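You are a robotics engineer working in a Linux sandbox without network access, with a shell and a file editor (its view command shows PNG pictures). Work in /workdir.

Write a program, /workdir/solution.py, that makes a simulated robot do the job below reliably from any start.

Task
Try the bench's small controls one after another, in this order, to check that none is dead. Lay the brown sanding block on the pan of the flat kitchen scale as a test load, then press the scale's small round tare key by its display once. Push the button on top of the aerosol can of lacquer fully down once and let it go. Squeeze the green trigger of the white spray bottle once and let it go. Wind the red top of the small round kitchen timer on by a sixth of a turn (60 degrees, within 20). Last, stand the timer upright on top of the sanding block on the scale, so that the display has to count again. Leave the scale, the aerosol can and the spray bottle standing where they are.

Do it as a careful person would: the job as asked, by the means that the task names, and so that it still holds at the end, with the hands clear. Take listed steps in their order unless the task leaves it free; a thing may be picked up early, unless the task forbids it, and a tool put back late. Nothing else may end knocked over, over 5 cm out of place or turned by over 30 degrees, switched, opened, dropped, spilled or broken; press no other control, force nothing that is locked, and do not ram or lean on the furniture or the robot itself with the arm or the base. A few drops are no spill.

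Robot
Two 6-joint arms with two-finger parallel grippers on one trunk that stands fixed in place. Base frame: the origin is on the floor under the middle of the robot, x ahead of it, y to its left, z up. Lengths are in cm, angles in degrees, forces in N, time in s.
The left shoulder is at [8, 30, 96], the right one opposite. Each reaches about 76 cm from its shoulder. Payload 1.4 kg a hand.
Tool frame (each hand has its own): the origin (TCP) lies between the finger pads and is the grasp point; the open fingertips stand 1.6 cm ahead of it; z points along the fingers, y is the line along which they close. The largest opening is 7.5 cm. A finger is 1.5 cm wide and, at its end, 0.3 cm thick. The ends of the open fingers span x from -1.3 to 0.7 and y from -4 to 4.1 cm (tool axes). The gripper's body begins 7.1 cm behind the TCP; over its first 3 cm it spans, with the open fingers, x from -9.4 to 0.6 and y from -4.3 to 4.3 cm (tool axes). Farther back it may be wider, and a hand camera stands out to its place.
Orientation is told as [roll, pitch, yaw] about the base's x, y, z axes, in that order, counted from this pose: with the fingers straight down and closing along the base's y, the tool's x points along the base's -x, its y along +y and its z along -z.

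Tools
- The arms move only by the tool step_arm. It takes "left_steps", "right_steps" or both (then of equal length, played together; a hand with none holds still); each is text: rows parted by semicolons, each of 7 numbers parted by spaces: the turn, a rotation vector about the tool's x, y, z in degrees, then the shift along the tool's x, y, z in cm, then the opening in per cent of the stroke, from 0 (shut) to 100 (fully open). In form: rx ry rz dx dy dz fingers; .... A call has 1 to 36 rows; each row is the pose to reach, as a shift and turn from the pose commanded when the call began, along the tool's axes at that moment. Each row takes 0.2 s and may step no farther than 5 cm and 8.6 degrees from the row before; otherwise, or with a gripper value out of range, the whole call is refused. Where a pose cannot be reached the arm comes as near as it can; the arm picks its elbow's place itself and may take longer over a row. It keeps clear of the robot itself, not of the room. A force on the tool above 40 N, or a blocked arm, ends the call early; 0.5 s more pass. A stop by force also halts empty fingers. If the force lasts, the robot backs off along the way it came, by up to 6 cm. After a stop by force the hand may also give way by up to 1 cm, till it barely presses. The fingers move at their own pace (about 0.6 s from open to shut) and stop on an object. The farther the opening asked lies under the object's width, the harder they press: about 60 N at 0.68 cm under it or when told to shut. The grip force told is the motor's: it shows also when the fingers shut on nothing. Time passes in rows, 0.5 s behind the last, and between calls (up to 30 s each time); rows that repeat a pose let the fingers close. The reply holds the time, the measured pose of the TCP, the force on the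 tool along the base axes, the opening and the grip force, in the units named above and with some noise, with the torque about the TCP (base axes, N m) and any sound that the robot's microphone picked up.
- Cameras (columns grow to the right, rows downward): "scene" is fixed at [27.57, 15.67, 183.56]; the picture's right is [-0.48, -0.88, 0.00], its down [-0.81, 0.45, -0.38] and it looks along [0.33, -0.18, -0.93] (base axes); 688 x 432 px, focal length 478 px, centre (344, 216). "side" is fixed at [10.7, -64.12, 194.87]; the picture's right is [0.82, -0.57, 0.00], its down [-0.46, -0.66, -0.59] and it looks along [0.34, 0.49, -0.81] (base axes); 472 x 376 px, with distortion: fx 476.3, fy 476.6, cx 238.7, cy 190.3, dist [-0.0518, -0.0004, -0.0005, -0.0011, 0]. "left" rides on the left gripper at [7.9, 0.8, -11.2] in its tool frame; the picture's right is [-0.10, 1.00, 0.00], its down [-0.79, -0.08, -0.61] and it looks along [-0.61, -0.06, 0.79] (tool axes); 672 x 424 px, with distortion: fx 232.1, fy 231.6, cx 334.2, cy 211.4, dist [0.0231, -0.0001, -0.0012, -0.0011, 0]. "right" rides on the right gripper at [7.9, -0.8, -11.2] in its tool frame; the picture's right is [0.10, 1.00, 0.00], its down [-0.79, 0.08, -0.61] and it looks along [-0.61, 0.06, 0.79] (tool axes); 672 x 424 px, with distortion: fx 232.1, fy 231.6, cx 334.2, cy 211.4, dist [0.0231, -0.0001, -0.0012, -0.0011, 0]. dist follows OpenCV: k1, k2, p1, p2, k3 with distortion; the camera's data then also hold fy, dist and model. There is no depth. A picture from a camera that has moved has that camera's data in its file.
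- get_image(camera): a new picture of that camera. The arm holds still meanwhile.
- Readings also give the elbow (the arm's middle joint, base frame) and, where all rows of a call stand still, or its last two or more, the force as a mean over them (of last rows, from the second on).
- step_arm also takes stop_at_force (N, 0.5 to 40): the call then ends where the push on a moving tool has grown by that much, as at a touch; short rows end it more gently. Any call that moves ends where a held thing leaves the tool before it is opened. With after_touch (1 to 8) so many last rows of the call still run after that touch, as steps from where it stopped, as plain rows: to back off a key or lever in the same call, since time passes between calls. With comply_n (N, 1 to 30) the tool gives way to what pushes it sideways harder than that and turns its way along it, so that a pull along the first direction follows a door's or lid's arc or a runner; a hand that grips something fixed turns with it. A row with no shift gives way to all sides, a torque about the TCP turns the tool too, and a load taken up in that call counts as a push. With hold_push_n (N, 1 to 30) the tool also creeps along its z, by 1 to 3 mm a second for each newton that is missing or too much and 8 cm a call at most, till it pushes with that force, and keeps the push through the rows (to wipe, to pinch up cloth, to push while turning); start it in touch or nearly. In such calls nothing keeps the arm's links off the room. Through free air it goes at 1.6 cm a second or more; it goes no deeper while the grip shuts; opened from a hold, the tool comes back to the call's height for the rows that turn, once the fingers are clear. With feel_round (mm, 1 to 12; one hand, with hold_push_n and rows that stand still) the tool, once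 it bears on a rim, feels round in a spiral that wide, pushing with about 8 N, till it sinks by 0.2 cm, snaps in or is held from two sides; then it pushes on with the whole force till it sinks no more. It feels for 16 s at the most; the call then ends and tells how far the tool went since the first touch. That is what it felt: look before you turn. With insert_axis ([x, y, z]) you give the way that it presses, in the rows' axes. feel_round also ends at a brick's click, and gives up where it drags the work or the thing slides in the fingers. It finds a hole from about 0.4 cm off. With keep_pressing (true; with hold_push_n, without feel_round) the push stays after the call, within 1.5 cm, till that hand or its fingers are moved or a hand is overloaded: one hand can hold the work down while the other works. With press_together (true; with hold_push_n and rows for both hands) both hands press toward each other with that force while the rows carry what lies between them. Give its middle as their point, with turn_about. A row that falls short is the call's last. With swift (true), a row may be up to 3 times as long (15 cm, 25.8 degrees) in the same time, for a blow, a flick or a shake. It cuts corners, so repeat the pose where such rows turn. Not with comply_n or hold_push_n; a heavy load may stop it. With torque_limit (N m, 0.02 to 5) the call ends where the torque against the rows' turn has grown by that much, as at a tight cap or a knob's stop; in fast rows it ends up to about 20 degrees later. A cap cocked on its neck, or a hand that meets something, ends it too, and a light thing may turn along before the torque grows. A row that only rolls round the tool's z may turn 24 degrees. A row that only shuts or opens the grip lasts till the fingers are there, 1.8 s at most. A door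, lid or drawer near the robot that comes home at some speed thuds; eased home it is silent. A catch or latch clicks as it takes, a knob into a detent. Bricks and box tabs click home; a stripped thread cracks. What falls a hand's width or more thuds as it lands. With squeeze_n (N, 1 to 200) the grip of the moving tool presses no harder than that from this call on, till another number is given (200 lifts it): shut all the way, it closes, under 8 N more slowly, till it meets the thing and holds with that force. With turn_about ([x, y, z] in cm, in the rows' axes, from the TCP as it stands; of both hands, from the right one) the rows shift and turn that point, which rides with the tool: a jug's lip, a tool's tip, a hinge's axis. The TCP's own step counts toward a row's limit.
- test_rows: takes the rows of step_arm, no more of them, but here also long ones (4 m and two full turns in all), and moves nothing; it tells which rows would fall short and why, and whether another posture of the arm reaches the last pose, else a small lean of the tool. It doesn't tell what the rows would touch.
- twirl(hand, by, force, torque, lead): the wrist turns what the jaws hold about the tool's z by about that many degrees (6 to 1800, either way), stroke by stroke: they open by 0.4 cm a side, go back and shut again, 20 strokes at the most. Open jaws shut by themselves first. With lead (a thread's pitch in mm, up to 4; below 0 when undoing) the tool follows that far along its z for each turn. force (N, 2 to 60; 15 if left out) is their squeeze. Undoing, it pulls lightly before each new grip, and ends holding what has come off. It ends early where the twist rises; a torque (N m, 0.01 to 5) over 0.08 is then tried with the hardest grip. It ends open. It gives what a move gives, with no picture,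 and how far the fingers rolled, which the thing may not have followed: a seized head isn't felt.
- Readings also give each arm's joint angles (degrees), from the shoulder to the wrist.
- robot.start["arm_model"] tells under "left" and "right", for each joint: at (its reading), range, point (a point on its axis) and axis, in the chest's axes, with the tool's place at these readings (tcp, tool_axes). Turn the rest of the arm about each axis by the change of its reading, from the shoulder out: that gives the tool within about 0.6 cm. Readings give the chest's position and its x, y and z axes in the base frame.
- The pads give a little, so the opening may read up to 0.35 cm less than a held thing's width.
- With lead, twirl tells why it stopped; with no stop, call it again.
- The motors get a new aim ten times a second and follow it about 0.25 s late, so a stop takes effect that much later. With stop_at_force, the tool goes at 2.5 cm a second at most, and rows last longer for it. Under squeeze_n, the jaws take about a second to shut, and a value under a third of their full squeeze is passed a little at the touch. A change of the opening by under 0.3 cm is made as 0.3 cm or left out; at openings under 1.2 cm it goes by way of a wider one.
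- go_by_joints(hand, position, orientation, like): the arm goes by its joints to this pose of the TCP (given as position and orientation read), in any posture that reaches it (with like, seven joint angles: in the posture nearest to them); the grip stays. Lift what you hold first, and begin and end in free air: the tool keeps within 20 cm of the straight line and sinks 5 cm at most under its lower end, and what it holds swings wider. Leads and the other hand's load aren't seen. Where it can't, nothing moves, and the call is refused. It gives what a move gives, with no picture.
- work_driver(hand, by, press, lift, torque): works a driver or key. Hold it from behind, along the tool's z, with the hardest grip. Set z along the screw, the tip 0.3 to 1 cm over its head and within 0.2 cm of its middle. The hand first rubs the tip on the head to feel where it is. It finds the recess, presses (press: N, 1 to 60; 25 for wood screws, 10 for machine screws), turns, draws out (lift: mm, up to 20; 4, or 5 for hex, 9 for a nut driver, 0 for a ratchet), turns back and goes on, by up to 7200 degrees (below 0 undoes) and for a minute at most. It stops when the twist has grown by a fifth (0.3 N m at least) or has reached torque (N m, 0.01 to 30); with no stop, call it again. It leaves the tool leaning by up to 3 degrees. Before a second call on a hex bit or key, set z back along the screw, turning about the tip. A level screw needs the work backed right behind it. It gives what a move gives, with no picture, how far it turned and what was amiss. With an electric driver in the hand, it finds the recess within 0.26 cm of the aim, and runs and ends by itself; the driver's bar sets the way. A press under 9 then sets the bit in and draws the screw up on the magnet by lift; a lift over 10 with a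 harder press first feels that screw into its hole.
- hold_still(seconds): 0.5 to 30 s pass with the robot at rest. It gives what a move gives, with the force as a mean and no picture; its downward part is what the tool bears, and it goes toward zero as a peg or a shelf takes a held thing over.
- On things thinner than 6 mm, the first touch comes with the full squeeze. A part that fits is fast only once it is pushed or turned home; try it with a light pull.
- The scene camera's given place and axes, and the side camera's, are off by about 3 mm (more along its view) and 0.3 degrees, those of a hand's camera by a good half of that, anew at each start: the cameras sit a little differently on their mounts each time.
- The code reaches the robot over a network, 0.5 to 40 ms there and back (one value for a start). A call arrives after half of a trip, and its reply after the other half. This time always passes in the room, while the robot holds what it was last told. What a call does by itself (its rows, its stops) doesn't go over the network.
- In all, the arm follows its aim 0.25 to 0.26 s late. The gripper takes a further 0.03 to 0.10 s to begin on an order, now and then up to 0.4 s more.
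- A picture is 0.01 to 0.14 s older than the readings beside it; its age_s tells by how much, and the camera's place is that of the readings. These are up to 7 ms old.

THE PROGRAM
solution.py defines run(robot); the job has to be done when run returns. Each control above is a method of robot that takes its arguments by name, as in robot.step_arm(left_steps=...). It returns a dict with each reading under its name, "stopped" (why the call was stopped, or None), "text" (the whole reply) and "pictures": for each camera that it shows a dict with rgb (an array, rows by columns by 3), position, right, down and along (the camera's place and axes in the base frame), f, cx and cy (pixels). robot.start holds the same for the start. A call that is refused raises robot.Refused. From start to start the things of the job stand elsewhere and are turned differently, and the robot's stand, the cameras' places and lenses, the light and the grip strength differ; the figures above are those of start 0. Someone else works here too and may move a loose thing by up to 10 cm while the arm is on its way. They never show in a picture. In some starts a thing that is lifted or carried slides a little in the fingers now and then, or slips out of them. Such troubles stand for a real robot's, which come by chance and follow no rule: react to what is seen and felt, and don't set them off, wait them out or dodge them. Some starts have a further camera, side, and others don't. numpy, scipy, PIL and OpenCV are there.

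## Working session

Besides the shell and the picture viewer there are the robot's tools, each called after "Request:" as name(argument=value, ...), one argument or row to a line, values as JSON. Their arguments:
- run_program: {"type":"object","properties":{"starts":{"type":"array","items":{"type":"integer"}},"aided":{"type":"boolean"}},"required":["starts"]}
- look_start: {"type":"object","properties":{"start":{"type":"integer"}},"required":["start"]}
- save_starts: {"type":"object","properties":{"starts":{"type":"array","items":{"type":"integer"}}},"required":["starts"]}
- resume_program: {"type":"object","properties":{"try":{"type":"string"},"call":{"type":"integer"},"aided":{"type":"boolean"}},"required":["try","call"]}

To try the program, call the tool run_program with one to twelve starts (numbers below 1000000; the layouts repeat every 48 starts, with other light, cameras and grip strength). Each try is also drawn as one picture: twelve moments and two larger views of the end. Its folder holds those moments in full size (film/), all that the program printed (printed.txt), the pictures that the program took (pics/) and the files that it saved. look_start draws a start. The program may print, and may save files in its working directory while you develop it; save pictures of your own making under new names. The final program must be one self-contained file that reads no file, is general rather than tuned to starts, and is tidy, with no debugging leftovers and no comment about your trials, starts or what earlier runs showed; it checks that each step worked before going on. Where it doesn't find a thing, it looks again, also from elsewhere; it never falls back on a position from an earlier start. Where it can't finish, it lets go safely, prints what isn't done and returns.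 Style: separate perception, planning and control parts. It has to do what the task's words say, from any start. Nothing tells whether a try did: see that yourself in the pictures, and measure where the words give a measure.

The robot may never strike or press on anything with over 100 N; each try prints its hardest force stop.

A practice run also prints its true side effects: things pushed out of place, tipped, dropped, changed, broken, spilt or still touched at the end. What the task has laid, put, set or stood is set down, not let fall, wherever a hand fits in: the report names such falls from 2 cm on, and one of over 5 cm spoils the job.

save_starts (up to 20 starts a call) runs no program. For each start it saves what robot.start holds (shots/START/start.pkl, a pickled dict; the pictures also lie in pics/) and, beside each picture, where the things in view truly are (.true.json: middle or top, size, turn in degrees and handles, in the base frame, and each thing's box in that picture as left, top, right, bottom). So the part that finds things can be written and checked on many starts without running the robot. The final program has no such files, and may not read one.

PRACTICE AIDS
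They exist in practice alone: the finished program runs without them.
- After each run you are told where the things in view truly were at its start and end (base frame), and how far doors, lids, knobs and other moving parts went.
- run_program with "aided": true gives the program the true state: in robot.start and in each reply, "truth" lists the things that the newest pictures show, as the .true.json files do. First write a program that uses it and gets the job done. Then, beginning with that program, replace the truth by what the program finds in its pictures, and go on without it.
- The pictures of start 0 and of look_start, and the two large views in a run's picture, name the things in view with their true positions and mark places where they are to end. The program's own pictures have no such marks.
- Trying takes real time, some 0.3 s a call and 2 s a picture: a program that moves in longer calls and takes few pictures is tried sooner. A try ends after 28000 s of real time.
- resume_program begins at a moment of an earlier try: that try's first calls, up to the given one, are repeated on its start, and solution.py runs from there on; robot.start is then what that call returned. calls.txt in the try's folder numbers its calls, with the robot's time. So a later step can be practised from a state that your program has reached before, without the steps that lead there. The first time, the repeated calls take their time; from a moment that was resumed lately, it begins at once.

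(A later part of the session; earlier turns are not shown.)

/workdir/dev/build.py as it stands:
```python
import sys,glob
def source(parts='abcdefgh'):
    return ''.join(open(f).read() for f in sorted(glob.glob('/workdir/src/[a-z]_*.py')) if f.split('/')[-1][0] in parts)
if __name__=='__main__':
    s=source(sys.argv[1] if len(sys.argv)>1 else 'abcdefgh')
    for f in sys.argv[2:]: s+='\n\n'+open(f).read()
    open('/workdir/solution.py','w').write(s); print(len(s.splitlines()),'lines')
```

```bash
cd /workdir; cat src/f_plan.py src/g_control.py
```

```text
# =============================================================================
# Planning
# =============================================================================

PARKS = {"left": pose((32, 36, 108), tool_axes(-22, 44)), "right": pose((32, -36, 108), tool_axes(22, 44))}
LOOKOUTS = [("left", pose((38, 18, 103), tool_axes(-5, 16))), ("right", pose((36, -8, 105), tool_axes(10, 20)))]
PLATFORM_FRONT, PLATFORM_TOP = 16.0, 89.0
CARRY_HEIGHT = 2.0


@dataclass
class Load:
    name: str
    place: np.ndarray  # in the tool frame


@dataclass
class Approach:
    """How a hand comes to a thing: its opening, and its poses in the thing's frame."""
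    hand: str
    opening: float
    standoff: np.ndarray
    work: np.ndarray
    rating: float
    turn: float = 0.0        # the turn that there is room for, once it grips
    base: str = None         # what the thing is to be carried to (None: the bench)
    goal: np.ndarray = None  # and its place on that


def backed(tool, back=4.0, up=3.0):
    """The pose drawn back along the fingers and raised."""
    return pose(UP * up) @ tool @ pose(-UP * back)


def clearance(arm, postures, opening, places, load=None, target=None):
    """For each posture, the least room left round the arm and its load.

    At work on a target, the fingers may touch that, and need less room than the rest of the arm.
    """
    def room(points, names):
        gaps = np.minimum(points[..., 2] - BENCH_TOP,
                          np.maximum(points[..., 0] - PLATFORM_FRONT, points[..., 2] - PLATFORM_TOP))
        for name in names:
            gaps = np.minimum(gaps, distances(name, places[name], points, 8.0))
        return gaps

    centres, radii = arm.balls(postures, opening)
    first = len(radii) - len(finger_balls(0))
    limbs = room(centres[:, :first], places) - radii[:first]
    fingers = room(centres[:, first:], set(places) - {target}) - radii[first:]
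    gaps = [limbs, fingers * (2.5 if target else 1.0)]
    if load:
        foot = MODELS[load.name].edges[::7, :3] * [1, 1, 0]
        gaps.append(1.5 * room(transform(arm.poses(postures) @ load.place, foot), places))
    return np.concatenate(gaps, axis=1).min(1)


def rate(arm, poses, opening, places, target):
    """Rates sets of poses (the last axis before the poses' own) by the slack and the room that they leave."""
    shape = poses.shape[:-2]
    postures = arm.postures(poses).reshape(-1, shape[-1], 6)
    slack = arm.slack(postures.reshape(-1, 6)).reshape(-1, shape[-1]).min(1)
    room = np.zeros(len(slack))
    if np.any(slack > 3):
        room[slack > 3] = clearance(arm, postures[slack > 3].reshape(-1, 6), opening, places,
                                    target=target).reshape(-1, shape[-1]).min(1)
    crooked = np.abs(postures[:, -1, 4] - 90) / 250
    rating = slack.clip(0, 10) / 10 + room.clip(0, 2.5) / 1.25 - crooked
    return np.where(room > 0.6, rating, -np.inf).reshape(shape[:-1])


def waypoints(start, goal, load):
    """Poses that a way may lead through; with a load they keep it upright."""
    random = np.random.default_rng(0)
    if load:
        line = between(start, goal, np.linspace(0, 1, 7))
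        low, high = sorted([start[2, 3], goal[2, 3]])
        near = [shifted(p, UP * (z - p[2, 3])) for p in line for z in (low, high, high + 2, high + 4, high + 7)]
        spread, up = np.array([6, 6, 0, 0, 0, 20]), 9
    else:
        near = [backed(p, back, up) for p in (start, goal) for back in (0, 5, 10) for up in (0, 3, 7, 13, 20)]
        spread, up = np.array([9, 9, 2, 5, 15, 15]), 22
    line = between(start, goal, random.uniform(0, 1, 120))
    return near + [nudged(p, spread * random.standard_normal(6) + np.r_[UP * random.uniform(0, up), 0, 0, 0],
                          p[:3, 3]) for p in line]


def route(arm, start, goal, opening, places, load=None):
    """Poses that lead in straight lines from start to goal, with as much room as is to be had."""
    nodes = np.array([start, goal, *waypoints(start, goal, load)])
    least_slack = min(2.0, *(arm.slack(arm.postures(nodes[:2])) - 0.5))
    if least_slack < -1:
        raise Failure("the pose is out of reach")
    nodes = nodes[arm.slack(arm.postures(nodes)) > least_slack]
    end_room = clearance(arm, arm.postures(nodes[:2]), opening, places, load)

    def spare(poses, margin):
        """Room beyond the margin, which shrinks toward ends that have less."""
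        postures = arm.postures(poses)
        if arm.slack(postures).min() <= least_slack:
            return np.array([-1.0])
        eased = [room - 0.15 + 0.15 * travel(end, poses) for room, end in zip(end_room, nodes)]
        return clearance(arm, postures, opening, places, load) - np.minimum(np.minimum(*eased), margin)

    lengths = np.array([travel(node, nodes) for node in nodes]) + 3.0
    if load:
        heights = nodes[:, 2, 3] - nodes[:2, 2, 3].min()
        lengths *= 1 + 0.1 * (heights + heights[:, None])
    for margin in (2.5, 1.3, 0.6, min(0.6, *end_room) - 0.4):
        free = spare(nodes, margin) > 0
        costs, checked = np.where(free & free[:, None], lengths, np.inf), set()
        for _ in range(150):
            ahead = dijkstra(costs, indices=1, return_predecessors=True)[1]
            if ahead[0] < 0:
                break
            way = [0]
            while way[-1] != 1:
                way.append(ahead[way[-1]])
            for a, b in set(zip(way, way[1:])) - checked:
                fractions = np.linspace(0, 1, int(travel(nodes[a], nodes[b]) / 1.2) + 3)
                if spare(between(nodes[a], nodes[b], fractions), margin).min() < 0:
                    costs[a, b] = costs[b, a] = np.inf
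                    break
                checked.add((a, b))
            else:
                return list(nodes[way[1:]])
    raise Failure("there is no free way")


def best_approach(arms, places, name, opening, options):
    """The best of options (standoff and work pose in the thing's frame, and a cost) for either hand."""
    poses, costs = np.array([option[:2] for option in options]), np.array([option[2] for option in options])
    poses = np.stack([poses[:, 0], [between(a, b, [0.5])[0] for a, b in poses], poses[:, 1]], axis=1)
    ratings = {hand: rate(arm, places[name] @ poses, opening, places, name) - costs for hand, arm in arms.items()}
    hand = max(ratings, key=lambda hand: ratings[hand].max())
    best = np.argmax(ratings[hand])
    if not np.isfinite(ratings[hand][best]):
        raise Failure(f"no hand can get at the {name}")
    return Approach(hand, opening, poses[best, 0], poses[best, 2], ratings[hand][best])


def plan_key(arms, places):
    """The tip of the shut fingers, steep on the tare key."""
    options = []
    for azimuth, tilt in itertools.product(range(-180, 180, 10), range(10, 50, 5)):
        axes = tool_axes(azimuth, tilt)
        work = pose(TARE_KEY + TIP_RADIUS * UP - axes @ TIP, axes)
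        options.append((backed(work), work, abs(tilt - 25) / 50 + abs(azimuth) / 300))
    return best_approach(arms, places, "scale", 0.0, options)


def plan_button(arms, places):
    """The shut fingers laid flat on the can's button, where they cannot slide off."""
    options = []
    for azimuth, tilt in itertools.product(range(-180, 180, 5), (87, 82)):
        axes = tool_axes(azimuth, tilt)
        work = pose(CAN_BUTTON - axes @ FINGER_EDGE, axes)
        options.append((backed(work, 5.0, 2.0), work, (87 - tilt) / 20))
    return best_approach(arms, places, "can", 0.0, options)


def plan_trigger(arms, places):
    """The fingertips from the side round the bottle's neck and trigger, best from a little below the head."""
    options = []
    for side, skew, tilt in itertools.product((0, 180), (0, -4, 4, -8, 8), range(85, 110, 3)):
        axes = tool_axes(side + skew, tilt)
        work = pose(TRIGGER_GRIP + axes[:, 2] * [-0.9, -0.9, 1.5], axes)
        options.append((backed(work, 6.0, -0.5), work, abs(skew) / 10 + (106 - tilt) / 20))
    return best_approach(arms, places, "bottle", STROKE, options)


def grip_pose(tilt, tip_height, back=0.0):
    """The hand round a thing, in its frame: pointing along its x, with the fingertips at a height."""
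    axes = tool_axes(0, tilt)
    return pose((-back, 0, tip_height + TIP_RADIUS - (axes @ TIP)[2]), axes)


def grips_of(name):
    """The grips by which a thing can be carried, and their costs."""
    heights, backs = {"block": ((0.8, 1.9), (0, 1.5, 3)), "timer": ((2.0, 3.0, 4.0), (0,))}[name]
    options = list(itertools.product(range(5, 70, 5), heights, backs))
    return (np.array([grip_pose(*option) for option in options]),
            np.array([abs(tilt - 25) / 100 + 0.35 * (height - heights[0]) + 0.15 * back
                      for tilt, height, back in options]))


def turned_round(place, step):
    return np.array([place @ standing((0, 0, 0), yaw) for yaw in range(0, 360, step)])


def alike(name, place):
    """The places that a thing's symmetry makes the same as this one."""
    return turned_round(place, MODELS[name].symmetry or 10)


def rate_grips(arms, places, name, spots, height=CARRY_HEIGHT):
    """Ratings by hand, spot and grip, for picking a thing up from the spots or setting it down there."""
    work = spots[:, None] @ grips_of(name)[0]
    poses = np.stack([backed(work), backed(work, 2.0, 1.5), work, pose(UP * height) @ work], axis=2)
    return np.array([rate(arm, poses, STROKE, places, name) for arm in arms.values()])


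def best_leg(name, sources, source_ratings, goals, goal_ratings):
    """The best rating of carrying a thing in one grip, and the hand, source, goal and grip that give it."""
    turn = np.abs(wrap(np.array([[yaw_of(goal) - yaw_of(source) for goal in goals] for source in sources])))
    a, b = source_ratings[:, :, None], goal_ratings[:, None]
    total = 0.7 * np.minimum(a, b) + 0.15 * (a + b) - turn[..., None] / 300 - grips_of(name)[1]
    return total.max(), np.unravel_index(np.argmax(total), total.shape)


def free_spots(places, name):
    """Points near a thing where it could stand: on bench that is known to be there, as things stand on it."""
    corners = [transform(place, MODELS[other].edges[:, :3])[:, :2] for other, place in places.items()]
    hull = cv2.convexHull(np.concatenate(corners).astype(np.float32))
    steps = sorted(itertools.product(np.arange(-21, 22, 3.0), repeat=2), key=lambda step: np.hypot(*step))
    points = places[name][:2, 3] + steps
    return [np.r_[point, BENCH_TOP] for point in points if cv2.pointPolygonTest(hull, tuple(point), True) > 2]


def stands_free(places, name, place):
    foot = transform(place, MODELS[name].edges[:, :3] * [1, 1, 0] + UP)
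    return all(distances(other, at, foot).min() > 1.5 for other, at in places.items() if other != name)


def plan_leg(arms, places, name, goals):
    """The approach that picks a thing up to set it on one of the goals."""
    sources = alike(name, places[name])
    others = {other: place for other, place in places.items() if other != name}
    rating, (hand, source, goal, grip) = best_leg(name, sources, rate_grips(arms, places, name, sources),
                                                  goals, rate_grips(arms, others, name, goals))
    frame = inverse(places[name]) @ sources[source]
    work = sources[source] @ grips_of(name)[0][grip]
    return Approach(list(arms)[hand], STROKE, inverse(places[name]) @ backed(work), inverse(places[name]) @ work,
                    rating, goal=goals[goal] @ inverse(frame))


def plan_stopover(arms, places, name, goals):
    """A place on the bench from which a thing can be carried to the goals, and the rating by that way."""
    others = {other: place for other, place in places.items() if other != name}
    sources = alike(name, places[name])
    source_ratings, goal_ratings = rate_grips(arms, places, name, sources), rate_grips(arms, others, name, goals)
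    spots = [standing(point, yaw) for point in free_spots(places, name)
             for yaw in range(0, max(MODELS[name].symmetry, 1), 15)]
    best = (-np.inf, None)
    for spot in [spot for spot in spots if stands_free(places, name, spot)][:60]:
        turns = alike(name, spot)
        ratings = rate_grips(arms, others, name, turns)
        rating = min(best_leg(name, sources, source_ratings, turns, ratings)[0],
                     best_leg(name, turns, ratings, goals, goal_ratings)[0])
        if rating > best[0] + 0.1:
            best = rating, turns
    return best


def plan_carry(arms, places, name):
    """The next leg of a thing's way to its seat: straight there, or to a stopover if that is far easier."""
    base, point, _ = SEATS[name]
    goals = turned_round(places[base] @ pose(point), 10)
    approach = plan_leg(arms, places, name, goals)
    approach.base, approach.goal = base, inverse(places[base]) @ approach.goal
    if approach.rating < 1.6:
        rating, spots = plan_stopover(arms, places, name, goals)
        if rating > approach.rating + 0.3:
            approach = plan_leg(arms, places, name, spots)
    if not np.isfinite(approach.rating):
        raise Failure(f"no hand can carry the {name}")
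    return approach


def plan_refuge(arm, tool, places, load):
    """The hand's pose that sets its load on the nearest free spot of the bench."""
    held = tool @ load.place
    for point in free_spots({**places, load.name: held}, load.name):
        spot = standing(point, yaw_of(held))
        work = spot @ inverse(load.place)
        if stands_free(places, load.name, spot) and np.isfinite(rate(arm, work[None], STROKE, places, load.name)):
            return work
    raise Failure(f"there is no free spot for the {load.name}")


def plan_winding(arms, places, wanted=60):
    """The approach to the timer's dial that leaves most room for a clockwise turn."""
    step, tilts = 5, np.arange(15, 70, 5)
    grips = np.array([grip_pose(tilt, DIAL_GRIP_HEIGHT) for tilt in tilts])
    work = turned_round(places["timer"], step)[:, None] @ grips
    poses = np.stack([backed(work), backed(work, 2.0, 1.5), work], axis=2)
    options = []
    for hand, arm in arms.items():
        ratings = worst = rate(arm, poses, STROKE, places, "timer") - np.abs(tilts - 35) / 60
        for count in range(1, wanted // step + 1):
            worst = np.minimum(worst, np.roll(ratings, count, axis=0))
            index = np.unravel_index(np.argmax(worst), worst.shape)
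            options.append((worst[index] - 15 / (count * step), hand, index, count * step))
    rating, hand, index, turn = max(options, key=lambda option: option[0])
    if not np.isfinite(rating):
        raise Failure("no hand can turn the timer")
    standoff, _, grip = inverse(places["timer"]) @ poses[index]
    return Approach(hand, STROKE, standoff, grip, rating, turn)
# =============================================================================
# Control
# =============================================================================

def eased(count):
    """Fractions of a way, a row each, that begin and end slowly."""
    return (1 - np.cos(np.linspace(0, np.pi, count + 1)[1:])) / 2


class Hand:
    """Moves one soft arm and its gripper. Its command is the aim plus a lead that overcomes friction."""

    FRICTION = np.array([0.2, 0.7, 0.6, 0.45, 0.3, 0.3])  # the lead that a moving joint needs

    def __init__(self, robot, name, readings):
        self.robot, self.name, self.readings = robot, name, readings
        self.arm = Arm(robot.start, name)
        self.fingers, self.load, self.sounds = 100.0, None, []
        self.way_out = None  # while the hand is at a thing: the move, in its own frame, that takes it clear
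        self.resync()

    @property
    def reading(self):
        return np.array(self.readings[f"{self.name}_joint angles"], float)[Arm.JOINTS]

    @property
    def posture(self):
        return self.reading + self.arm.offsets

    @property
    def pose(self):
        return self.arm.poses(self.posture)[0]

    @property
    def aimed_pose(self):
        return self.arm.poses(self.aim + self.arm.offsets)[0]

    @property
    def opening(self):
        return float(np.clip(self.readings[f"{self.name}_opening"], 0, STROKE))

    def balls(self):
        centres, radii = self.arm.balls(self.posture, self.opening)
        return np.c_[centres[0], radii]

    def resync(self):
        """Makes the command the pose that is read, so that it is known again."""
        self.aim, self.command = self.reading, self.reading
        self.lead, self.strain = np.zeros(6), np.zeros(6)
        with contextlib.suppress(self.robot.Refused):
            self.readings.update(self.robot.go_by_joints(
                hand=self.name, position=self.readings[f"{self.name}_position"],
                orientation=self.readings[f"{self.name}_orientation"]))

    def send(self, commands, **options):
        """Plays commanded joint angles as rows, with long steps split."""
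        rows = [self.command]
        for command in commands:
            change = change_between(*self.arm.poses([rows[-1], command]))
            count = 1 + int(max(np.linalg.norm(change[:3]) / 4.5, np.linalg.norm(change[3:]) / 7))
            rows.extend(np.linspace(rows[-1], command, count + 1)[1:])
        for chunk in np.array_split(np.array(rows[1:]), (len(rows) + 34) // 36):
            steps = inverse(self.arm.poses(self.command)) @ self.arm.poses(chunk)
            table = np.c_[rotation_vector(steps), steps[:, :3, 3], np.full(len(steps), self.fingers)]
            text = ";".join(" ".join(f"{value:.3f}" for value in row) for row in table)
            try:
                reply = self.robot.step_arm(**{f"{self.name}_steps": text}, **options)
            except self.robot.Refused as refusal:
                reply = {"stopped": str(refusal)}
            self.readings.update(reply)
            self.command = chunk[-1]
            self.sounds.append(str(reply.get("heard", "")))
            trouble = reply["stopped"] or next((key for key in reply if "out of reach" in key), None)
            if trouble:
                self.resync()
                raise Failure(f"the {self.name} arm was stopped ({trouble})")

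    def commands(self, poses, pushes=0.0, at=None):
        """The commands that lead the hand through poses while it bears down at a point (or its TCP)."""
        postures = self.arm.postures(poses)
        if np.isnan(postures).any():
            raise Failure("a pose on the way is out of reach")
        commands = []
        for tool, posture, push in zip(poses, postures, np.broadcast_to(pushes, len(poses))):
            aim = posture - self.arm.offsets
            self.lead = np.clip(self.lead + 3 * (aim - self.aim), -self.FRICTION, self.FRICTION)
            self.aim = aim
            force = UP * ((WEIGHTS[self.load.name] if self.load else 0.0) - push)
            self.strain = self.arm.strain(posture, force, tool[:3, 3] if at is None else at)
            commands.append(aim + self.lead + self.strain)
        return commands

    def follow(self, poses, pace=2.0):
        """Goes through poses in straight lines, easing in and out, at pace cm a row on average."""
        path = []
        for a, b in zip([self.aimed_pose, *poses], poses):
            path.extend(between(a, b, eased(int(travel(a, b) / pace) + 3)))
        self.send(self.commands(np.array(path + path[-1:] * 2)))

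    def back_off(self):
        """Leaves the thing that the hand is at, upward first if that is where the way out leads."""
        if self.way_out is not None:
            start, end, self.way_out = self.aimed_pose, self.aimed_pose @ self.way_out, None
            self.follow([shifted(start, np.clip(end[2, 3] - start[2, 3], 0, 1.5) * UP), end], pace=0.9)

    def miss(self, goal):
        """How far the hand is off a pose; its height and its turn matter less."""
        return np.linalg.norm(change_between(self.pose, goal) * [1, 1, 0.5, 0.1, 0.1, 0.1])

    def settle(self, goal):
        """Corrects the command until the joints are read at the goal."""
        self.aim = self.arm.postures(goal)[0] - self.arm.offsets
        for _ in range(4):
            if self.miss(goal) < 0.2:
                break
            error = self.aim - self.reading
            way = np.sign(error)
            lead = way * np.clip((self.command - self.strain - self.reading) * way, 0.6 * self.FRICTION,
                                 2.5 * self.FRICTION)
            command = np.where(np.abs(error) > 0.06, self.aim + lead + self.strain, self.command)
            self.send(np.linspace(self.command, command, 3)[[1, 2, 2, 2]])
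        self.lead = np.clip(self.command - self.strain - self.aim, -self.FRICTION, self.FRICTION)

    def bear_down(self, tool, pushes, at=None):
        """Comes slowly to a pose and stays there while the downward push takes these values, a row each."""
        count = int(travel(self.aimed_pose, tool) / 0.25)
        phases = np.r_[np.arange(1, count + 1) / (count + 1), np.ones(len(pushes))]
        self.send(self.commands(between(self.aimed_pose, tool, phases), np.r_[np.zeros(count), pushes], at))

    def twist(self, axis, angle, push):
        """Bears down, turns clockwise about an upright axis and eases off, all in one call."""
        rise, turn = np.linspace(0, push, 5), eased(int(angle / 3.5) + 4)
        poses = [turned(self.aimed_pose, -angle * part * UP, axis) for part in np.r_[np.zeros(4), turn, np.ones(7)]]
        self.send(self.commands(np.array(poses), np.r_[rise[1:], np.full(len(turn), push), rise[::-1], 0, 0]))

    def set_fingers(self, opening, squeeze=40):
        if self.fingers != 100 * opening / STROKE:
            self.fingers = 100 * opening / STROKE
            self.send([self.command] * 7, squeeze_n=squeeze)

    def is_holding(self):
        """Whether the shut fingers stand as far apart as the block and the timer are wide."""
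        return self.fingers == 0 and 5.6 < self.opening < 6.7
```

```bash
cd /workdir; cat src/h_job.py; cat dev/lib.py dev/wrap.py dev/sum.py
```

```text
# =============================================================================
# The job
# =============================================================================

HOVER = 0.9  # the height over a button at which the fingers are aligned
KEY_PUSHES = [2, 4, 5, 5]
BUTTON_PUSHES = [4, 8, 12, 16, 19, 19, 19, 19, 19, 14, 9, 4, 2, 2, 2]  # eased off, or the arm counts as blocked
WINDING_PUSH = 12.0
DIAL_AIM, DIAL_ENOUGH, LONGEST_STROKE = 68.0, 58.0, 35.0  # a little past 60, as the timer runs down


class Job:
    """The steps of the bench check. Each makes sure that it has worked, and may be begun again."""

    def __init__(self, robot):
        self.readings = dict(robot.start)
        self.hands = {name: Hand(robot, name, self.readings) for name in HANDS}
        self.arms = {name: hand.arm for name, hand in self.hands.items()}
        self.eyes = Eyes(robot, self.hands)
        self.places = self.eyes.places
        self.dial = Dial()
        self.worked = set()  # the things whose control has clicked

    # ---- getting about ----

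    def go(self, hand, goal):
        way = route(hand.arm, hand.aimed_pose, goal, hand.opening, self.places, hand.load)
        hand.follow(way, pace=1.2 if hand.load else 2.0)

    def park(self, *names):
        for name in names:
            if travel(self.hands[name].pose, PARKS[name]) > 4:
                self.go(self.hands[name], PARKS[name])

    def take_turn(self, name):
        """The hand that is to work next, after the other one has made room."""
        self.park(*set(HANDS) - {name})
        return self.hands[name]

    def look_round(self):
        """Finds the things with the hands out of the way, and from over the bench if some stay hidden."""
        self.park(*HANDS)
        missing = self.eyes.survey([*self.eyes.fixed, *HANDS])
        for name, lookout in LOOKOUTS:
            if missing:
                self.go(self.take_turn(name), lookout)
                missing &= self.eyes.survey([*self.eyes.fixed, name])
        self.park(*HANDS)
        if missing:
            raise Failure(f"cannot find the {' and the '.join(sorted(missing))}")

    def reach(self, name, plan):
        """Brings a hand to the standoff of a planned approach to a thing, in sight of it."""
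        for _ in range(3):
            approach = plan(self.arms, self.places)
            hand, planned_for = self.take_turn(approach.hand), self.places[name]
            self.go(hand, planned_for @ approach.standoff)
            hand.set_fingers(approach.opening)
            if self.eyes.look(hand, name) and travel(planned_for, self.places[name]) < 2.5:
                return hand, approach
        raise Failure(f"cannot get a clear sight of the {name}")

    def close_in(self, hand, name, approach, above):
        """Goes from the standoff to the work pose. Gives the view from there, or None if the thing is amiss."""
        def goal():
            return shifted(self.places[name] @ approach.work, above * UP)

        hand.way_out = inverse(approach.work) @ approach.standoff
        hand.follow([self.places[name] @ approach.standoff, goal()], pace=0.7)
        for tolerance in (0.3, 0.38, 0.45):
            if travel(hand.pose, goal()) > 2.0:
                break
            hand.settle(goal())
            view = self.eyes.look(hand, name)
            if not view or hand.miss(goal()) < tolerance:
                return view
        return None

    def get_at(self, name, plan, above=0.0):
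        """Brings a hand to the work pose of a plan, or just above it. Gives the hand, approach and view."""
        for _ in range(3):
            hand, approach = self.reach(name, plan)
            view = self.close_in(hand, name, approach, above)
            if view:
                return hand, approach, view
            hand.back_off()
        raise Failure(f"cannot get the fingers to the {name}")

    # ---- carrying ----

    def is_seated(self, name, share=1.0):
        """Whether a thing stands upright on its seat, within a share of the leeway there."""
        base, point, leeway = SEATS[name]
        offset = transform(inverse(self.places[base]), self.places[name][:3, 3]) - point
        return np.all(np.abs(offset) < share * leeway) and lean_of(self.places[name]) < 6

    def pick(self, hand, name):
        hand.set_fingers(0)
        if not hand.is_holding():
            raise Failure(f"the fingers have missed the {name}")
        hand.load = Load(name, inverse(hand.pose) @ self.places.pop(name))
        hand.follow([shifted(hand.aimed_pose, CARRY_HEIGHT * UP)], pace=0.7)

    def put(self, hand, base, goal):
        """Carries the load over its goal (on a base, or on the bench), aligns it by sight and lowers it."""
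        def tool(height):
            return pose(UP * height) @ (self.places[base] @ goal if base else goal) @ inverse(hand.load.place)

        for _ in range(5):
            self.go(hand, tool(CARRY_HEIGHT))
            hand.settle(tool(CARRY_HEIGHT))
            seen = self.eyes.look(hand, base)
            if not hand.is_holding():
                raise Failure(f"the {hand.load.name} has slipped out")
            if seen and travel(hand.pose, tool(CARRY_HEIGHT)) < 1.2:
                hand.follow([tool(1.0), tool(-0.4)], pace=0.4)
                return
        raise Failure(f"cannot align the {hand.load.name}")

    def let_go(self, hand):
        """Opens the fingers and draws them back."""
        if hand.load:
            load, hand.load = hand.load, None
            self.eyes.put(load.name, hand.pose @ load.place)
        hand.set_fingers(STROKE)
        hand.back_off()

    def seat(self, name):
        """Sets a thing on its seat, unless it is there."""
        if self.is_seated(name):
            return
        for leg in range(4):
            hand, approach, _ = self.get_at(name, functools.partial(plan_carry, name=name))
            self.pick(hand, name)
            self.put(hand, approach.base, approach.goal)
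            self.let_go(hand)
            if not self.eyes.look(hand, name):
                self.look_round()
            if self.is_seated(name, 1.0 if leg else 0.8):
                return
        raise Failure(f"the {name} will not stay on the {SEATS[name][0]}")

    # ---- the controls ----

    @contextlib.contextmanager
    def working(self, hand, name):
        """Notes a thing's click, even if the move is cut short, so that it is never worked twice."""
        hand.sounds.clear()
        try:
            yield
        finally:
            if any("click" in sound for sound in hand.sounds):
                self.worked.add(name)
        if name not in self.worked:
            raise Failure(f"the control of the {name} does not click")

    def press(self, hand, name, approach, point, pushes):
        """Presses a button down once with the shut fingers."""
        place = self.places[name]
        with self.working(hand, name):
            hand.bear_down(place @ approach.work, pushes, transform(place, point))
            hand.back_off()

    def twist(self, hand, angle, push):
        """Turns the timer's dial clockwise. Pushed down, its body stays; borne up, it turns along."""
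        hand.set_fingers(0)
        if not hand.is_holding():
            raise Failure("the fingers have missed the dial")
        self.dial.is_known = False
        hand.twist(self.places["timer"][:3, 3], angle, push)
        hand.set_fingers(STROKE)

    def read_dial(self, view):
        """Whether the dial is now known to be wound far enough."""
        if view:
            self.dial.read(view, self.places["timer"], self.readings["time_s"])
        return self.dial.is_known and self.dial.angle >= DIAL_ENOUGH

    # ---- the steps ----

    def find_things(self):
        """The left hand begins low among the things, so it rises and is put away first."""
        self.eyes.survey([*self.eyes.fixed, *HANDS])
        left = self.hands["left"]
        if left.pose[2, 3] < BENCH_TOP + 12:
            left.follow([shifted(left.pose, 7 * UP)])
        self.park("left")
        self.eyes.survey([*self.eyes.fixed, "left"])
        self.look_round()

    def lay_block(self):
        self.seat("block")

    def press_tare(self):
        if "scale" not in self.worked:
            self.seat("block")
            hand, approach, _ = self.get_at("scale", plan_key, HOVER)
            if not self.is_seated("block"):
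                raise Failure("the block has left the pan")
            self.press(hand, "scale", approach, TARE_KEY, KEY_PUSHES)

    def push_can(self):
        if "can" not in self.worked:
            hand, approach, _ = self.get_at("can", plan_button, HOVER)
            self.press(hand, "can", approach, CAN_BUTTON, BUTTON_PUSHES)

    def squeeze_trigger(self):
        if "bottle" not in self.worked:
            hand = self.get_at("bottle", plan_trigger)[0]
            with self.working(hand, "bottle"):
                hand.set_fingers(0, squeeze=35)
                self.let_go(hand)

    def wind_timer(self):
        """Winds stroke by stroke, reading the dial; while its pointer is hidden, turns the whole timer."""
        for _ in range(24):
            hand, approach, view = self.get_at("timer", plan_winding)
            wound = self.read_dial(view)
            if not wound:
                if self.dial.is_known:
                    self.twist(hand, min(approach.turn, LONGEST_STROKE, DIAL_AIM - self.dial.angle), WINDING_PUSH)
                else:
                    self.twist(hand, approach.turn, -WEIGHTS["timer"])
                wound = self.read_dial(self.eyes.look(hand, "timer"))
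            self.let_go(hand)
            if wound:
                return
        raise Failure("the dial does not turn")

    def stand_timer(self):
        if not self.is_seated("timer"):
            self.seat("block")
            self.seat("timer")
        self.look_round()
        if not self.is_seated("timer"):
            raise Failure("the timer has not stayed on the block")

    # ---- when a step goes wrong ----

    def free(self, hand):
        """Sets down what a hand still holds, and takes it away from the things."""
        if hand.load and hand.is_holding():
            with contextlib.suppress(Failure):
                self.go(hand, shifted(plan_refuge(hand.arm, hand.pose, self.places, hand.load), CARRY_HEIGHT * UP))
            place = hand.pose @ hand.load.place
            drop = place[2, 3] - surface_under(place[None, :3, 3], self.places)[0]
            with contextlib.suppress(Failure):
                hand.follow([shifted(hand.pose, -(drop + 0.4) * UP)], pace=0.4)
        if hand.load or hand.opening > 1:
            self.let_go(hand)
        hand.back_off()
        self.park(hand.name)

    def attempt(self, step, tries=5):
        """Does a step. After any trouble it frees the hands, looks round and begins the step again."""
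        for tries_left in reversed(range(tries)):
            try:
                return step()
            except (Failure, ValueError) as trouble:
                for hand in self.hands.values():
                    with contextlib.suppress(Failure, ValueError):
                        self.free(hand)
                if not tries_left:
                    raise Failure(trouble) from trouble
                with contextlib.suppress(Failure, ValueError):
                    self.look_round()


def run(robot):
    job = Job(robot)
    steps = [("find the things", job.find_things),
             ("lay the block on the scale", job.lay_block),
             ("press the tare key", job.press_tare),
             ("push the can's button", job.push_can),
             ("squeeze the trigger", job.squeeze_trigger),
             ("wind the timer", job.wind_timer),
             ("stand the timer on the block", job.stand_timer)]
    for index, (_, step) in enumerate(steps):
        try:
            job.attempt(step)
        except Failure as trouble:
            print(f"Stopped, as {trouble}. Not done: " + "; ".join(words for words, _ in steps[index:]) + ".")
            return
    print(f"All steps are done. The dial was read at {job.dial.angle:.0f} degrees.")
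import sys; sys.path.insert(0,'/workdir/dev')
from common import *
import common
from build import source
exec(compile(source(),'solution','exec'))
np.set_printoptions(precision=2,suppress=True,linewidth=200)
NAMES={'block':('sanding block',0),'timer':('kitchen timer',-90),'scale':('kitchen scale',90),'can':('lacquer spray can',90),'bottle':('spray bottle',-90),'stamp':('rubber stamp',90)}
def true_places(things):
    if not isinstance(things,dict): things={t['name']:t for t in things}
    out={}
    for n,(k,dy) in NAMES.items():
        if k in things:
            t=things[k]; out[n]=standing([*t['centre'][:2],t['foot_top_z'][0]],t['yaw']+dy)@pose([0,.35*(n=='bottle'),0])
    return out
class View(View):
    def __init__(s,p,camera=None,balls=np.empty((0,4))):
        super().__init__(p,camera_of(p) if camera is None else camera,balls); s.rgb=p['rgb']
def draw(view,places,S=2,rgb=None,label=False):
    im=cv2.resize(view.rgb if rgb is None else rgb,None,fx=S,fy=S,interpolation=cv2.INTER_CUBIC)
    for n,p in places.items():
        c=Contour(view,n,p,places)
        if not len(c.points): continue
        off,st=c.search(3)
        for uv,o,s in zip((view.project(c.points)+.5)*S-.5,off,st):
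            cv2.circle(im,tuple((uv*16).astype(int)),10,(0,255,0) if s>.3 and abs(o)<1.5 else (255,0,255),-1,cv2.LINE_AA,4)
        if label: cv2.putText(im,'%s %.2f'%(n,c.support()),tuple((view.project(c.points).mean(0)*S).astype(int)+10),0,.45,(0,0,255),1)
    return im
def hand_views(n):
    L=runlog(n); last={}
    for i,(name,kw,o) in enumerate(L):
        if not o: continue
        last.update({k:v for k,v in o.items() if k!='pictures'})
        for c,p in o.get('pictures',{}).items(): yield i,c,p,dict(last)
def robot_balls(arms,o):
    out=[]
    for h in HANDS:
        c,r=arms[h].balls(np.array(o[h+'_joint angles'])[Arm.JOINTS],o[h+'_opening']); out.append(np.c_[c[0],r])
    return np.concatenate(out)
def in_reach(P): return np.min([np.linalg.norm(P[:,:2]-[8,y],axis=1) for y in(30,-30)],0)<76
def states(run):
    import pickle
    n,s=run.split(':'); d='/workdir/runs/%03d_start%s'%(int(n),s); L=pickle.load(open(d+'/log.pkl','rb')); return L,pickle.load(open(d+'/states.pkl','rb'))
def restore(L,S):
    class Stub:
        start=L[0][2]; k=S['i']-1
        def get_image(s,camera):
            for j in list(range(S['i'],len(L))):
                if L[j][0]!='get_image': break
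                if camera in L[j][2]['pictures']: return L[j][2]
            raise KeyError(camera)
    r=Stub(); hands={}
    for n,d in S['hands'].items():
        h=Hand.__new__(Hand); h.name,h.readings,h.arm=n,d['readings'],Arm(r.start,n); h.arm.offsets,h.arm.doubt=d['offsets'],d['doubt'].copy(); h.load=d['load'] and Load(*d['load']); hands[n]=h
    E=Eyes.__new__(Eyes); E.robot,E.hands,E.places,E.mounts=r,hands,dict(S['places']),S['mounts']; E.fixed=[c for c in('scene','side') if c in r.start['pictures']]
    return E
import pickle, time, traceback
np.set_printoptions(precision=2,suppress=True,linewidth=220)
_run=run
_LOG=[]; _OUT=open('out.txt','w'); _TRUTH={}; _T=[0]
def say(*a): print('%5.1f #%d'%(_T[0],len(_LOG)-1),*a,file=_OUT,flush=True)
class _Rec:
    def __init__(s,r): s.r=r; s.start=r.start; s.Refused=r.Refused; _LOG.append(('start',{},r.start)); s.note(r.start)
    def note(s,o):
        for t in o.get('truth',[]): _TRUTH[t['name']]=t
        _T[0]=o.get('time_s',_T[0])
    def __getattr__(s,n):
        def f(**k):
            try: o=getattr(s.r,n)(**k)
            except s.r.Refused as e: _LOG.append((n,k,None)); say('REFUSED',n,e); raise
            _LOG.append((n,k,o)); s.note(o)
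            if o.get('stopped'): say('STOP',o['stopped'])
            if o.get('heard'): say('HEARD',o['heard'])
            return o
        return f
def _trace(cls,name,fmt):
    f=getattr(cls,name)
    def g(*a,**k):
        r=f(*a,**k); x=fmt(r,*a,**k)
        if x: say(name,x)
        return r
    setattr(cls,name,g)
def _pl(n,p): return '%s(%.1f,%.1f,%.1f|%d%s)'%(n[:2],*p[:3,3],yaw_of(p),'' if lean_of(p)<1 else ' lean%d'%lean_of(p))
def _tool(p):
    z=p[:3,2]; return '(%.1f,%.1f,%.1f az%d t%d)'%(*p[:3,3],bearing(z-p[:3,0]),np.degrees(np.arccos(-z[2])))
def _tr():
    out=[]
    for k,n in(('sanding block','bl'),('kitchen timer','ti')):
        t=_TRUTH.get(k)
        if t: out.append('%s%s|%d,%d'%(n,t['centre'],t['yaw'],t['tilt']))
    return ' '.join(out+[str(_TRUTH[k]['now']) for k in('dial','kitchen scale tare button','lacquer spray button','spray bottle trigger') if k in _TRUTH])
_offs={}
def _view(r,s,c):
    o=s.occluders(); t=' '.join('%s%.2f'%(n[:2],C.support()) for n,p in o.items() for C in[Contour(r,n,p,o)] if C.in_sight>.6)
    if c in HANDS:
        h=s.hands[c]; d=change_between(h.arm.poses(h.reading+_offs.get(c,0))[0],h.pose); _offs[c]=h.arm.offsets
        t+=' d=%s'%d.round(1)
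        if h.load: t+=' load '+_pl(h.load.name,h.pose@h.load.place)
    return c+' '+t
_trace(Eyes,'view',_view)
_trace(Eyes,'search',lambda r,s,n,v:'%s %s'%(n,_pl(n,s.places[n]) if r else 'NOT FOUND'))
_trace(Eyes,'survey',lambda r,s,*a:' '.join(_pl(n,p) for n,p in s.places.items()))
_trace(Eyes,'look',lambda r,s,h,n,*a:'%s %s  T %s'%('ok' if r else 'NO',_pl(n,s.places[n]) if n else '',_tr()))
_trace(Hand,'follow',lambda r,s,p,*a,**k:'%s %d %s lag %s'%(s.name[0],len(p),_tool(p[-1]),change_between(p[-1],s.pose).round(1)))
_trace(Hand,'settle',lambda r,s,p,*a,**k:'%s'%change_between(p,s.pose))
_trace(Hand,'bear_down',lambda r,s,p,*a,**k:'%s F %s T %s'%(change_between(p,s.pose),s.readings[s.name+'_ft_force'],_tr()))
_trace(Hand,'twist',lambda r,s,p,*a,**k:'%s %s T %s'%(a,change_between(s.aimed_pose,s.pose),_tr()))
_trace(Hand,'set_fingers',lambda r,s,*a,**k:'%s %.2f T %s'%(a,s.opening,_tr()))
import sys
_fr=Job.free
def _free(s,h):
    e=sys.exc_info()[1]
    if h.name=='left': say('TROUBLE',repr(e) if isinstance(e,Failure) else traceback.format_exc(),_tr())
    return _fr(s,h)
Job.free=_free
_dr=dial_reading
def dial_reading(*a):
    r=_dr(*a); say('dial',r,_tr()); return r
for _n in('lay_block','press_tare','push_can','squeeze_trigger','wind_timer','stand_timer'): _trace(Job,_n,lambda r,s:'========== DONE')
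def run(robot):
    try: _run(_Rec(robot))
    except Exception: say(traceback.format_exc()); print(traceback.format_exc()[-400:])
    finally:
        say('cpu',time.process_time()); pickle.dump(_LOG,open('log.pkl','wb'))
import copy
_STATES=[]; _ev=Eyes.view
def _view2(s,c,*a,**k):
    _STATES.append(dict(i=len(_LOG),camera=c,caller=sys._getframe(1).f_code.co_name,wanted=sys._getframe(1).f_locals.get('name'),places=dict(s.places),mounts=s.mounts,truth=dict(_TRUTH),
        hands={n:dict(offsets=h.arm.offsets,doubt=h.arm.doubt.copy(),load=h.load and (h.load.name,h.load.place),readings={k:v for k,v in h.readings.items() if k.startswith(n)}) for n,h in s.hands.items()}))
    return _ev(s,c,*a,**k)
Eyes.view=_view2
_run2=run
def run(robot):
    try: _run2(robot)
    finally: pickle.dump(_STATES,open('states.pkl','wb'))
import sys,glob,re
for r in sys.argv[1:]:
  for d in sorted(glob.glob('/workdir/runs/%03d_start*'%int(r))):
    L=open(d+'/out.txt').read().splitlines(); out=[]
    for l in L:
        w=l.split()
        if len(w)<3: out.append(l[:150]); continue
        k=w[2]
        if 'DONE' in l: out.append('<%s %s>'%(k[:9],w[0].split('.')[0]))
        elif k=='HEARD': out.append('%s(%s)'%(' '.join(w[3:]),w[1]))
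        elif k in('STOP','REFUSED','TROUBLE'): out.append('\n   !! '+l[:170]+'\n   ')
        elif k=='look' and w[3]=='NO': out.append('NO:%s%s'%(w[4][:2],w[1]))
        elif k=='search' and float(w[0])>5: out.append('s:%s'%(w[3][:2]+('?' if 'NOT' in l else '')))
        elif k=='dial': out.append('d%s'%('-' if w[3]=='None' else w[3].split('.')[0]+('/'+w[-4].split('.')[0] if len(w)>5 else '')))
        elif not w[1].startswith('#'): out.append('\n'+l[:150])
    print(d.split('/')[-1],' '.join(out))
```

```bash
cd /workdir/dev; export OMP_NUM_THREADS=1; cat t5.py; sed -n 1,75p ../runs/023_start0/out.txt | cut -c1-200
```

```text
from lib import *
import sys
for run in sys.argv[1:]:
  n,s=run.split(':'); L=runlog((int(n),s)); T={}
  for i,(name,kw,o) in enumerate(L):
    if not o: continue
    T.update({t['name']:t for t in o.get('truth',[])})
    for c,p in o.get('pictures',{}).items():
        if c in HANDS and name=='get_image':
            P=true_places(T); v=View(p)
            for k,far in(('timer',19),('bottle',26)):
                if np.linalg.norm((v.eye-P[k][:3,3])[:2])<far-4 and Contour(v,k,P[k]).in_sight==1:
                    d=np.diag([1.,1,1,3,3,3])**2; v.camera=camera_of(p)
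                    ch=likeliest_change(v,{k:P[k]},{},d,v.eye); refine(v,{k:P[k]},FIXED,(10,8,5,3,3),{},d,v.eye,ch)
                    if k=='timer': print('%d:%s/%.0f@%d'%(i,dial_reading(v,P[k]),T['dial']['now'],wrap(-bearing(transform(inverse(P[k]),v.eye)))),end='  ')
                    else: print('\nbottle',i,'%.2f'%Contour(v,k,P[k]).support())
  1.5 #3 view scene 
  1.5 #3 search scale sc(60.1,-0.4,80.0|0)
  1.5 #3 search block bl(57.7,15.5,80.0|18)
  1.5 #3 search timer ti(65.4,29.7,80.0|0)
  1.5 #3 search can ca(70.2,-18.6,80.0|0)
  1.5 #3 search bottle bo(55.1,-26.7,80.0|1)
  1.5 #3 search stamp st(53.2,24.7,80.0|176)
  1.5 #4 view side sc0.76 bl0.96 ti0.78 ca0.56 bo0.65 st0.93
  1.5 #5 view left sc0.91 ca0.84 st0.68 d=[ 0.1 -0.2 -0.1  0.3  1.7 -4.1]
  1.5 #6 view right sc0.92 bl0.96 ti0.86 st0.65 d=[-0.3 -0.5  0.1  1.2 -1.4  1.1]
  1.5 #6 survey sc(60.1,-0.3,80.0|0) bl(57.8,15.5,80.0|19) ti(65.6,29.7,80.0|0) ca(70.2,-18.6,80.0|0) bo(55.1,-26.3,80.0|0) st(53.0,24.6,80.0|177)
  9.1 #7 follow l 1 (39.9,29.9,95.5 az-4 t1) lag [-0.1  0.   0.2 -0.  -0.1  0. ]
 12.8 #8 follow l 1 (32.0,36.0,108.0 az-22 t43) lag [-0.2 -0.1  0.1  0.3  0.2  0. ]
 12.8 #9 view scene sc0.95 bl1.00 ti0.72 ca0.67 bo0.66 st0.85
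 12.8 #10 view side sc0.75 bl0.97 ti0.76 ca0.56 bo0.66 st0.94
 12.8 #11 view left sc0.90 bl1.00 ti0.75 ca0.78 bo0.53 st0.56 d=[-0.3 -0.1 -0.3  0.   0.4  0.1]
 12.8 #11 survey sc(60.0,-0.4,80.0|0) bl(57.9,15.5,80.0|19) ti(65.6,29.9,80.0|0) ca(70.2,-18.6,80.0|0) bo(55.1,-26.3,80.0|0) st(53.2,24.7,80.0|177)
 18.9 #12 follow r 1 (32.0,-36.0,108.0 az22 t43) lag [-0.2  0.1  0.3 -0.5 -0.4 -0.3]
 18.9 #13 view scene sc0.95 bl1.00 ti0.72 ca0.67 bo0.64 st0.85
 18.9 #14 view side sc0.76 bl0.96 ti0.76 ca0.56 bo0.64 st0.95
 18.9 #15 view left sc0.91 bl1.00 ti0.75 ca0.78 bo0.55 st0.57 d=[-0.  -0.   0.   0.1 -0.2  0.1]
 18.9 #16 view right sc0.88 bl0.84 ti0.84 ca0.57 bo0.86 st0.57 d=[-0.3  0.3  0.2  1.   0.2 -0.1]
 18.9 #16 survey sc(60.0,-0.4,80.0|0) bl(58.1,15.6,80.0|19) ti(65.7,29.8,80.0|0) ca(70.2,-18.5,80.0|0) bo(55.3,-25.9,80.0|0) st(53.2,24.8,80.0|178)
 26.8 #17 follow l 1 (55.4,14.7,89.1 az19 t45) lag [ 0.  -0.  -0.1  0.1  0.1 -0. ]
 26.8 #17 set_fingers (7.5,) 7.49 T bl[57.6, 15.8, 81.5]|18,0 ti[65.3, 30.0, 81.7]|-104,0 0.0 -0.0 -0.0 -0.0
 26.8 #18 view left sc0.99 bl1.00 ti0.78 st0.74 d=[ 0.4  0.7 -0.2  0.8  0.6 -0.2]
 26.8 #18 look ok bl(57.6,15.5,80.0|18)  T bl[57.6, 15.8, 81.5]|18,0 ti[65.3, 30.0, 81.7]|-104,0 0.0 -0.0 -0.0 -0.0
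 31.2 #19 follow l 2 (57.6,15.5,83.2 az18 t45) lag [-0.1 -0.1 -0.   0.1  0.1 -0.1]
 31.2 #19 settle [-0.07 -0.06 -0.04  0.13  0.08 -0.15]
 31.2 #20 view left sc0.90 bl0.06 ti0.80 st0.87 d=[ 0.1 -0.1  0.  -0.1 -0.1 -0.2]
 31.2 #21 view scene sc0.95 ti0.68 ca0.68 bo0.61 st0.85
 31.2 #22 view side sc0.82 bl0.10 ti0.94 ca0.56 bo0.63 st0.33
 31.2 #22 search block bl(65.2,18.1,80.0|17)
 31.2 #22 look NO bl(65.2,18.1,80.0|17)  T bl[65.4, 18.2, 81.5]|18,0 ti[65.3, 30.0, 81.7]|-104,0 0.0 -0.0 -0.0 -0.0
 37.3 #23 follow l 2 (55.1,14.6,89.1 az17 t45) lag [-0.1 -0.1 -0.3  0.1  0.2 -0. ]
 39.6 #24 follow l 1 (62.5,17.2,89.1 az17 t45) lag [-0.  -0.1 -0.1 -0.1 -0.2  0.3]
 39.6 #24 set_fingers (7.5,) 7.49 T bl[65.4, 18.2, 81.5]|18,0 ti[65.3, 30.0, 81.7]|-104,0 0.0 -0.0 -0.0 -0.0
 39.6 #25 view left sc0.98 bl1.00 ti0.87 d=[-0.1 -0.2  0.1 -0.  -0.1 -0.1]
 39.6 #25 look ok bl(65.4,18.1,80.0|17)  T bl[65.4, 18.2, 81.5]|18,0 ti[65.3, 30.0, 81.7]|-104,0 0.0 -0.0 -0.0 -0.0
 43.8 #26 follow l 2 (65.4,18.1,83.2 az17 t45) lag [ 0.1 -0.1  0.3 -0.1 -0.3 -0.1]
 43.8 #26 settle [ 0.08 -0.13  0.26 -0.12 -0.31 -0.12]
 43.8 #27 view left sc0.69 bl1.00 ti0.85 d=[ 0.1  0.   0.1 -0.  -0.2 -0. ]
 43.8 #27 look ok bl(65.3,18.2,80.0|17)  T bl[65.4, 18.2, 81.5]|18,0 ti[65.3, 30.0, 81.7]|-104,0 0.0 -0.0 -0.0 -0.0
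 45.3 #28 settle [-0.12 -0.03 -0.29  0.11  0.32 -0.09]
 45.3 #29 view left sc0.62 bl0.99 ti0.82 d=[-0.   0.  -0.2  0.1  0.1  0.1]
 45.3 #29 look ok bl(65.2,18.2,80.0|17)  T bl[65.4, 18.2, 81.5]|18,0 ti[65.3, 30.0, 81.7]|-104,0 0.0 -0.0 -0.0 -0.0
 47.8 #30 set_fingers (0,) 6.12 T bl[65.3, 18.3, 81.5]|18,0 ti[65.3, 30.0, 81.7]|-104,0 0.0 -0.0 -0.0 -0.0
 49.7 #31 follow l 1 (65.3,18.2,85.0 az17 t44) lag [-0.   0.  -0.2  0.   0.2 -0.1]
 55.5 #32 follow l 2 (61.9,-0.6,86.5 az-12 t44) lag [ 0.1 -0.1  0.5 -0.  -0.3 -0.2]
 56.8 #33 settle [-0.03 -0.02 -0.15 -0.01  0.1   0.03]
 56.8 #34 view left sc0.14 ca0.72 bl0.75 d=[ 0.   0.2 -0.3  0.2  0.2  0.6] load bl(62.0,-0.5,83.4|-11)
 56.8 #35 view scene sc0.86 ti0.67 ca0.69 bo0.61 st0.86
 56.8 #36 view side sc0.80 ti0.83 ca0.56 bo0.64 bl0.64
 56.8 #36 search scale sc(60.0,-0.3,80.0|0)
 56.8 #36 look NO sc(60.0,-0.3,80.0|0)  T bl[62.4, -0.2, 85.1]|-12,0 ti[65.3, 30.0, 81.7]|-104,0 0.0 -0.0 -0.0 -0.0
 63.7 #37 follow l 1 (61.7,-0.2,86.5 az-9 t44) lag [ 0.  -0.  -0.4  0.3  0.1  0.2]
 63.7 #37 settle [ 0.04 -0.03 -0.38  0.26  0.07  0.16]
 63.7 #38 view left sc0.10 ca0.70 bl0.72 d=[ 0.  -0.  -0.2 -0.1  0.1  0.3] load bl(61.9,-0.3,83.3|-9)
 63.7 #39 view scene sc0.84 ti0.67 ca0.69 bo0.62 st0.84
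 63.7 #40 view side sc0.81 ti0.83 ca0.56 bo0.63 bl0.67
 63.7 #40 search scale sc(60.0,-0.2,80.0|0)
 63.7 #40 look NO sc(60.0,-0.2,80.0|0)  T bl[62.2, 0.1, 85.0]|-10,0 ti[65.3, 30.0, 81.7]|-104,0 0.0 -0.0 -0.0 -0.0
 70.2 #41 follow l 1 (61.7,-0.1,86.5 az-9 t44) lag [-0.1 -0.  -0.3  0.1  0.1  0.2]
 70.2 #41 settle [-0.1  -0.03 -0.32  0.09  0.08  0.17]
 70.2 #42 view left sc0.97 ca0.71 bl0.72 d=[ 0.   0.1  0.3  0.5  0.7 -0.2] load bl(61.7,-0.1,83.7|-9 lean1)
 70.2 #42 look ok sc(59.9,-0.2,80.0|0)  T bl[62.0, 0.1, 85.2]|-10,0 ti[65.3, 30.0, 81.7]|-104,0 0.0 -0.0 -0.0 -0.0
 73.7 #43 follow l 2 (61.5,-0.1,84.1 az-9 t44) lag [ 0.1 -0.1  0.3 -0.  -0.6  0.2]
 75.8 #44 set_fingers (7.5,) 7.49 T bl[62.0, 0.0, 83.3]|-9,0 ti[65.3, 30.0, 81.7]|-104,0 0.0 -0.0 -0.0 -0.0
 79.1 #45 follow l 2 (58.8,0.3,89.9 az-9 t44) lag [-0.1  0.1 -0.5  0.6  0.5 -0.1]
 79.1 #46 view left sc0.93 ca0.50 bo0.63 bl0.74 d=[-0.2  0.   0.   0.  -0.2  0.3]
 79.1 #46 look ok bl(62.0,-0.2,81.8|-9)  T bl[62.0, 0.0, 83.3]|-9,0 ti[65.3, 30.0, 81.7]|-104,0 0.0 -0.0 -0.0 -0.0
 79.1 #46 lay_block ========== DONE
 85.7 #47 follow l 1 (32.0,36.0,108.0 az-22 t43) lag [ 0.1  0.1 -0.1 -0.2  0.3 -0.1]
 91.3 #48 follow r 1 (49.4,-5.9,90.2 az0 t24) lag [ 0.  -0.1  0.1 -0.1  0.2 -0.1]
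 95.4 #49 set_fingers (0.0,) 0.00 T bl[62.0, 0.0, 83.3]|-9,0 ti[65.3, 30.0, 81.7]|-104,0 0.0 -0.0 -0.0 -0.0
```

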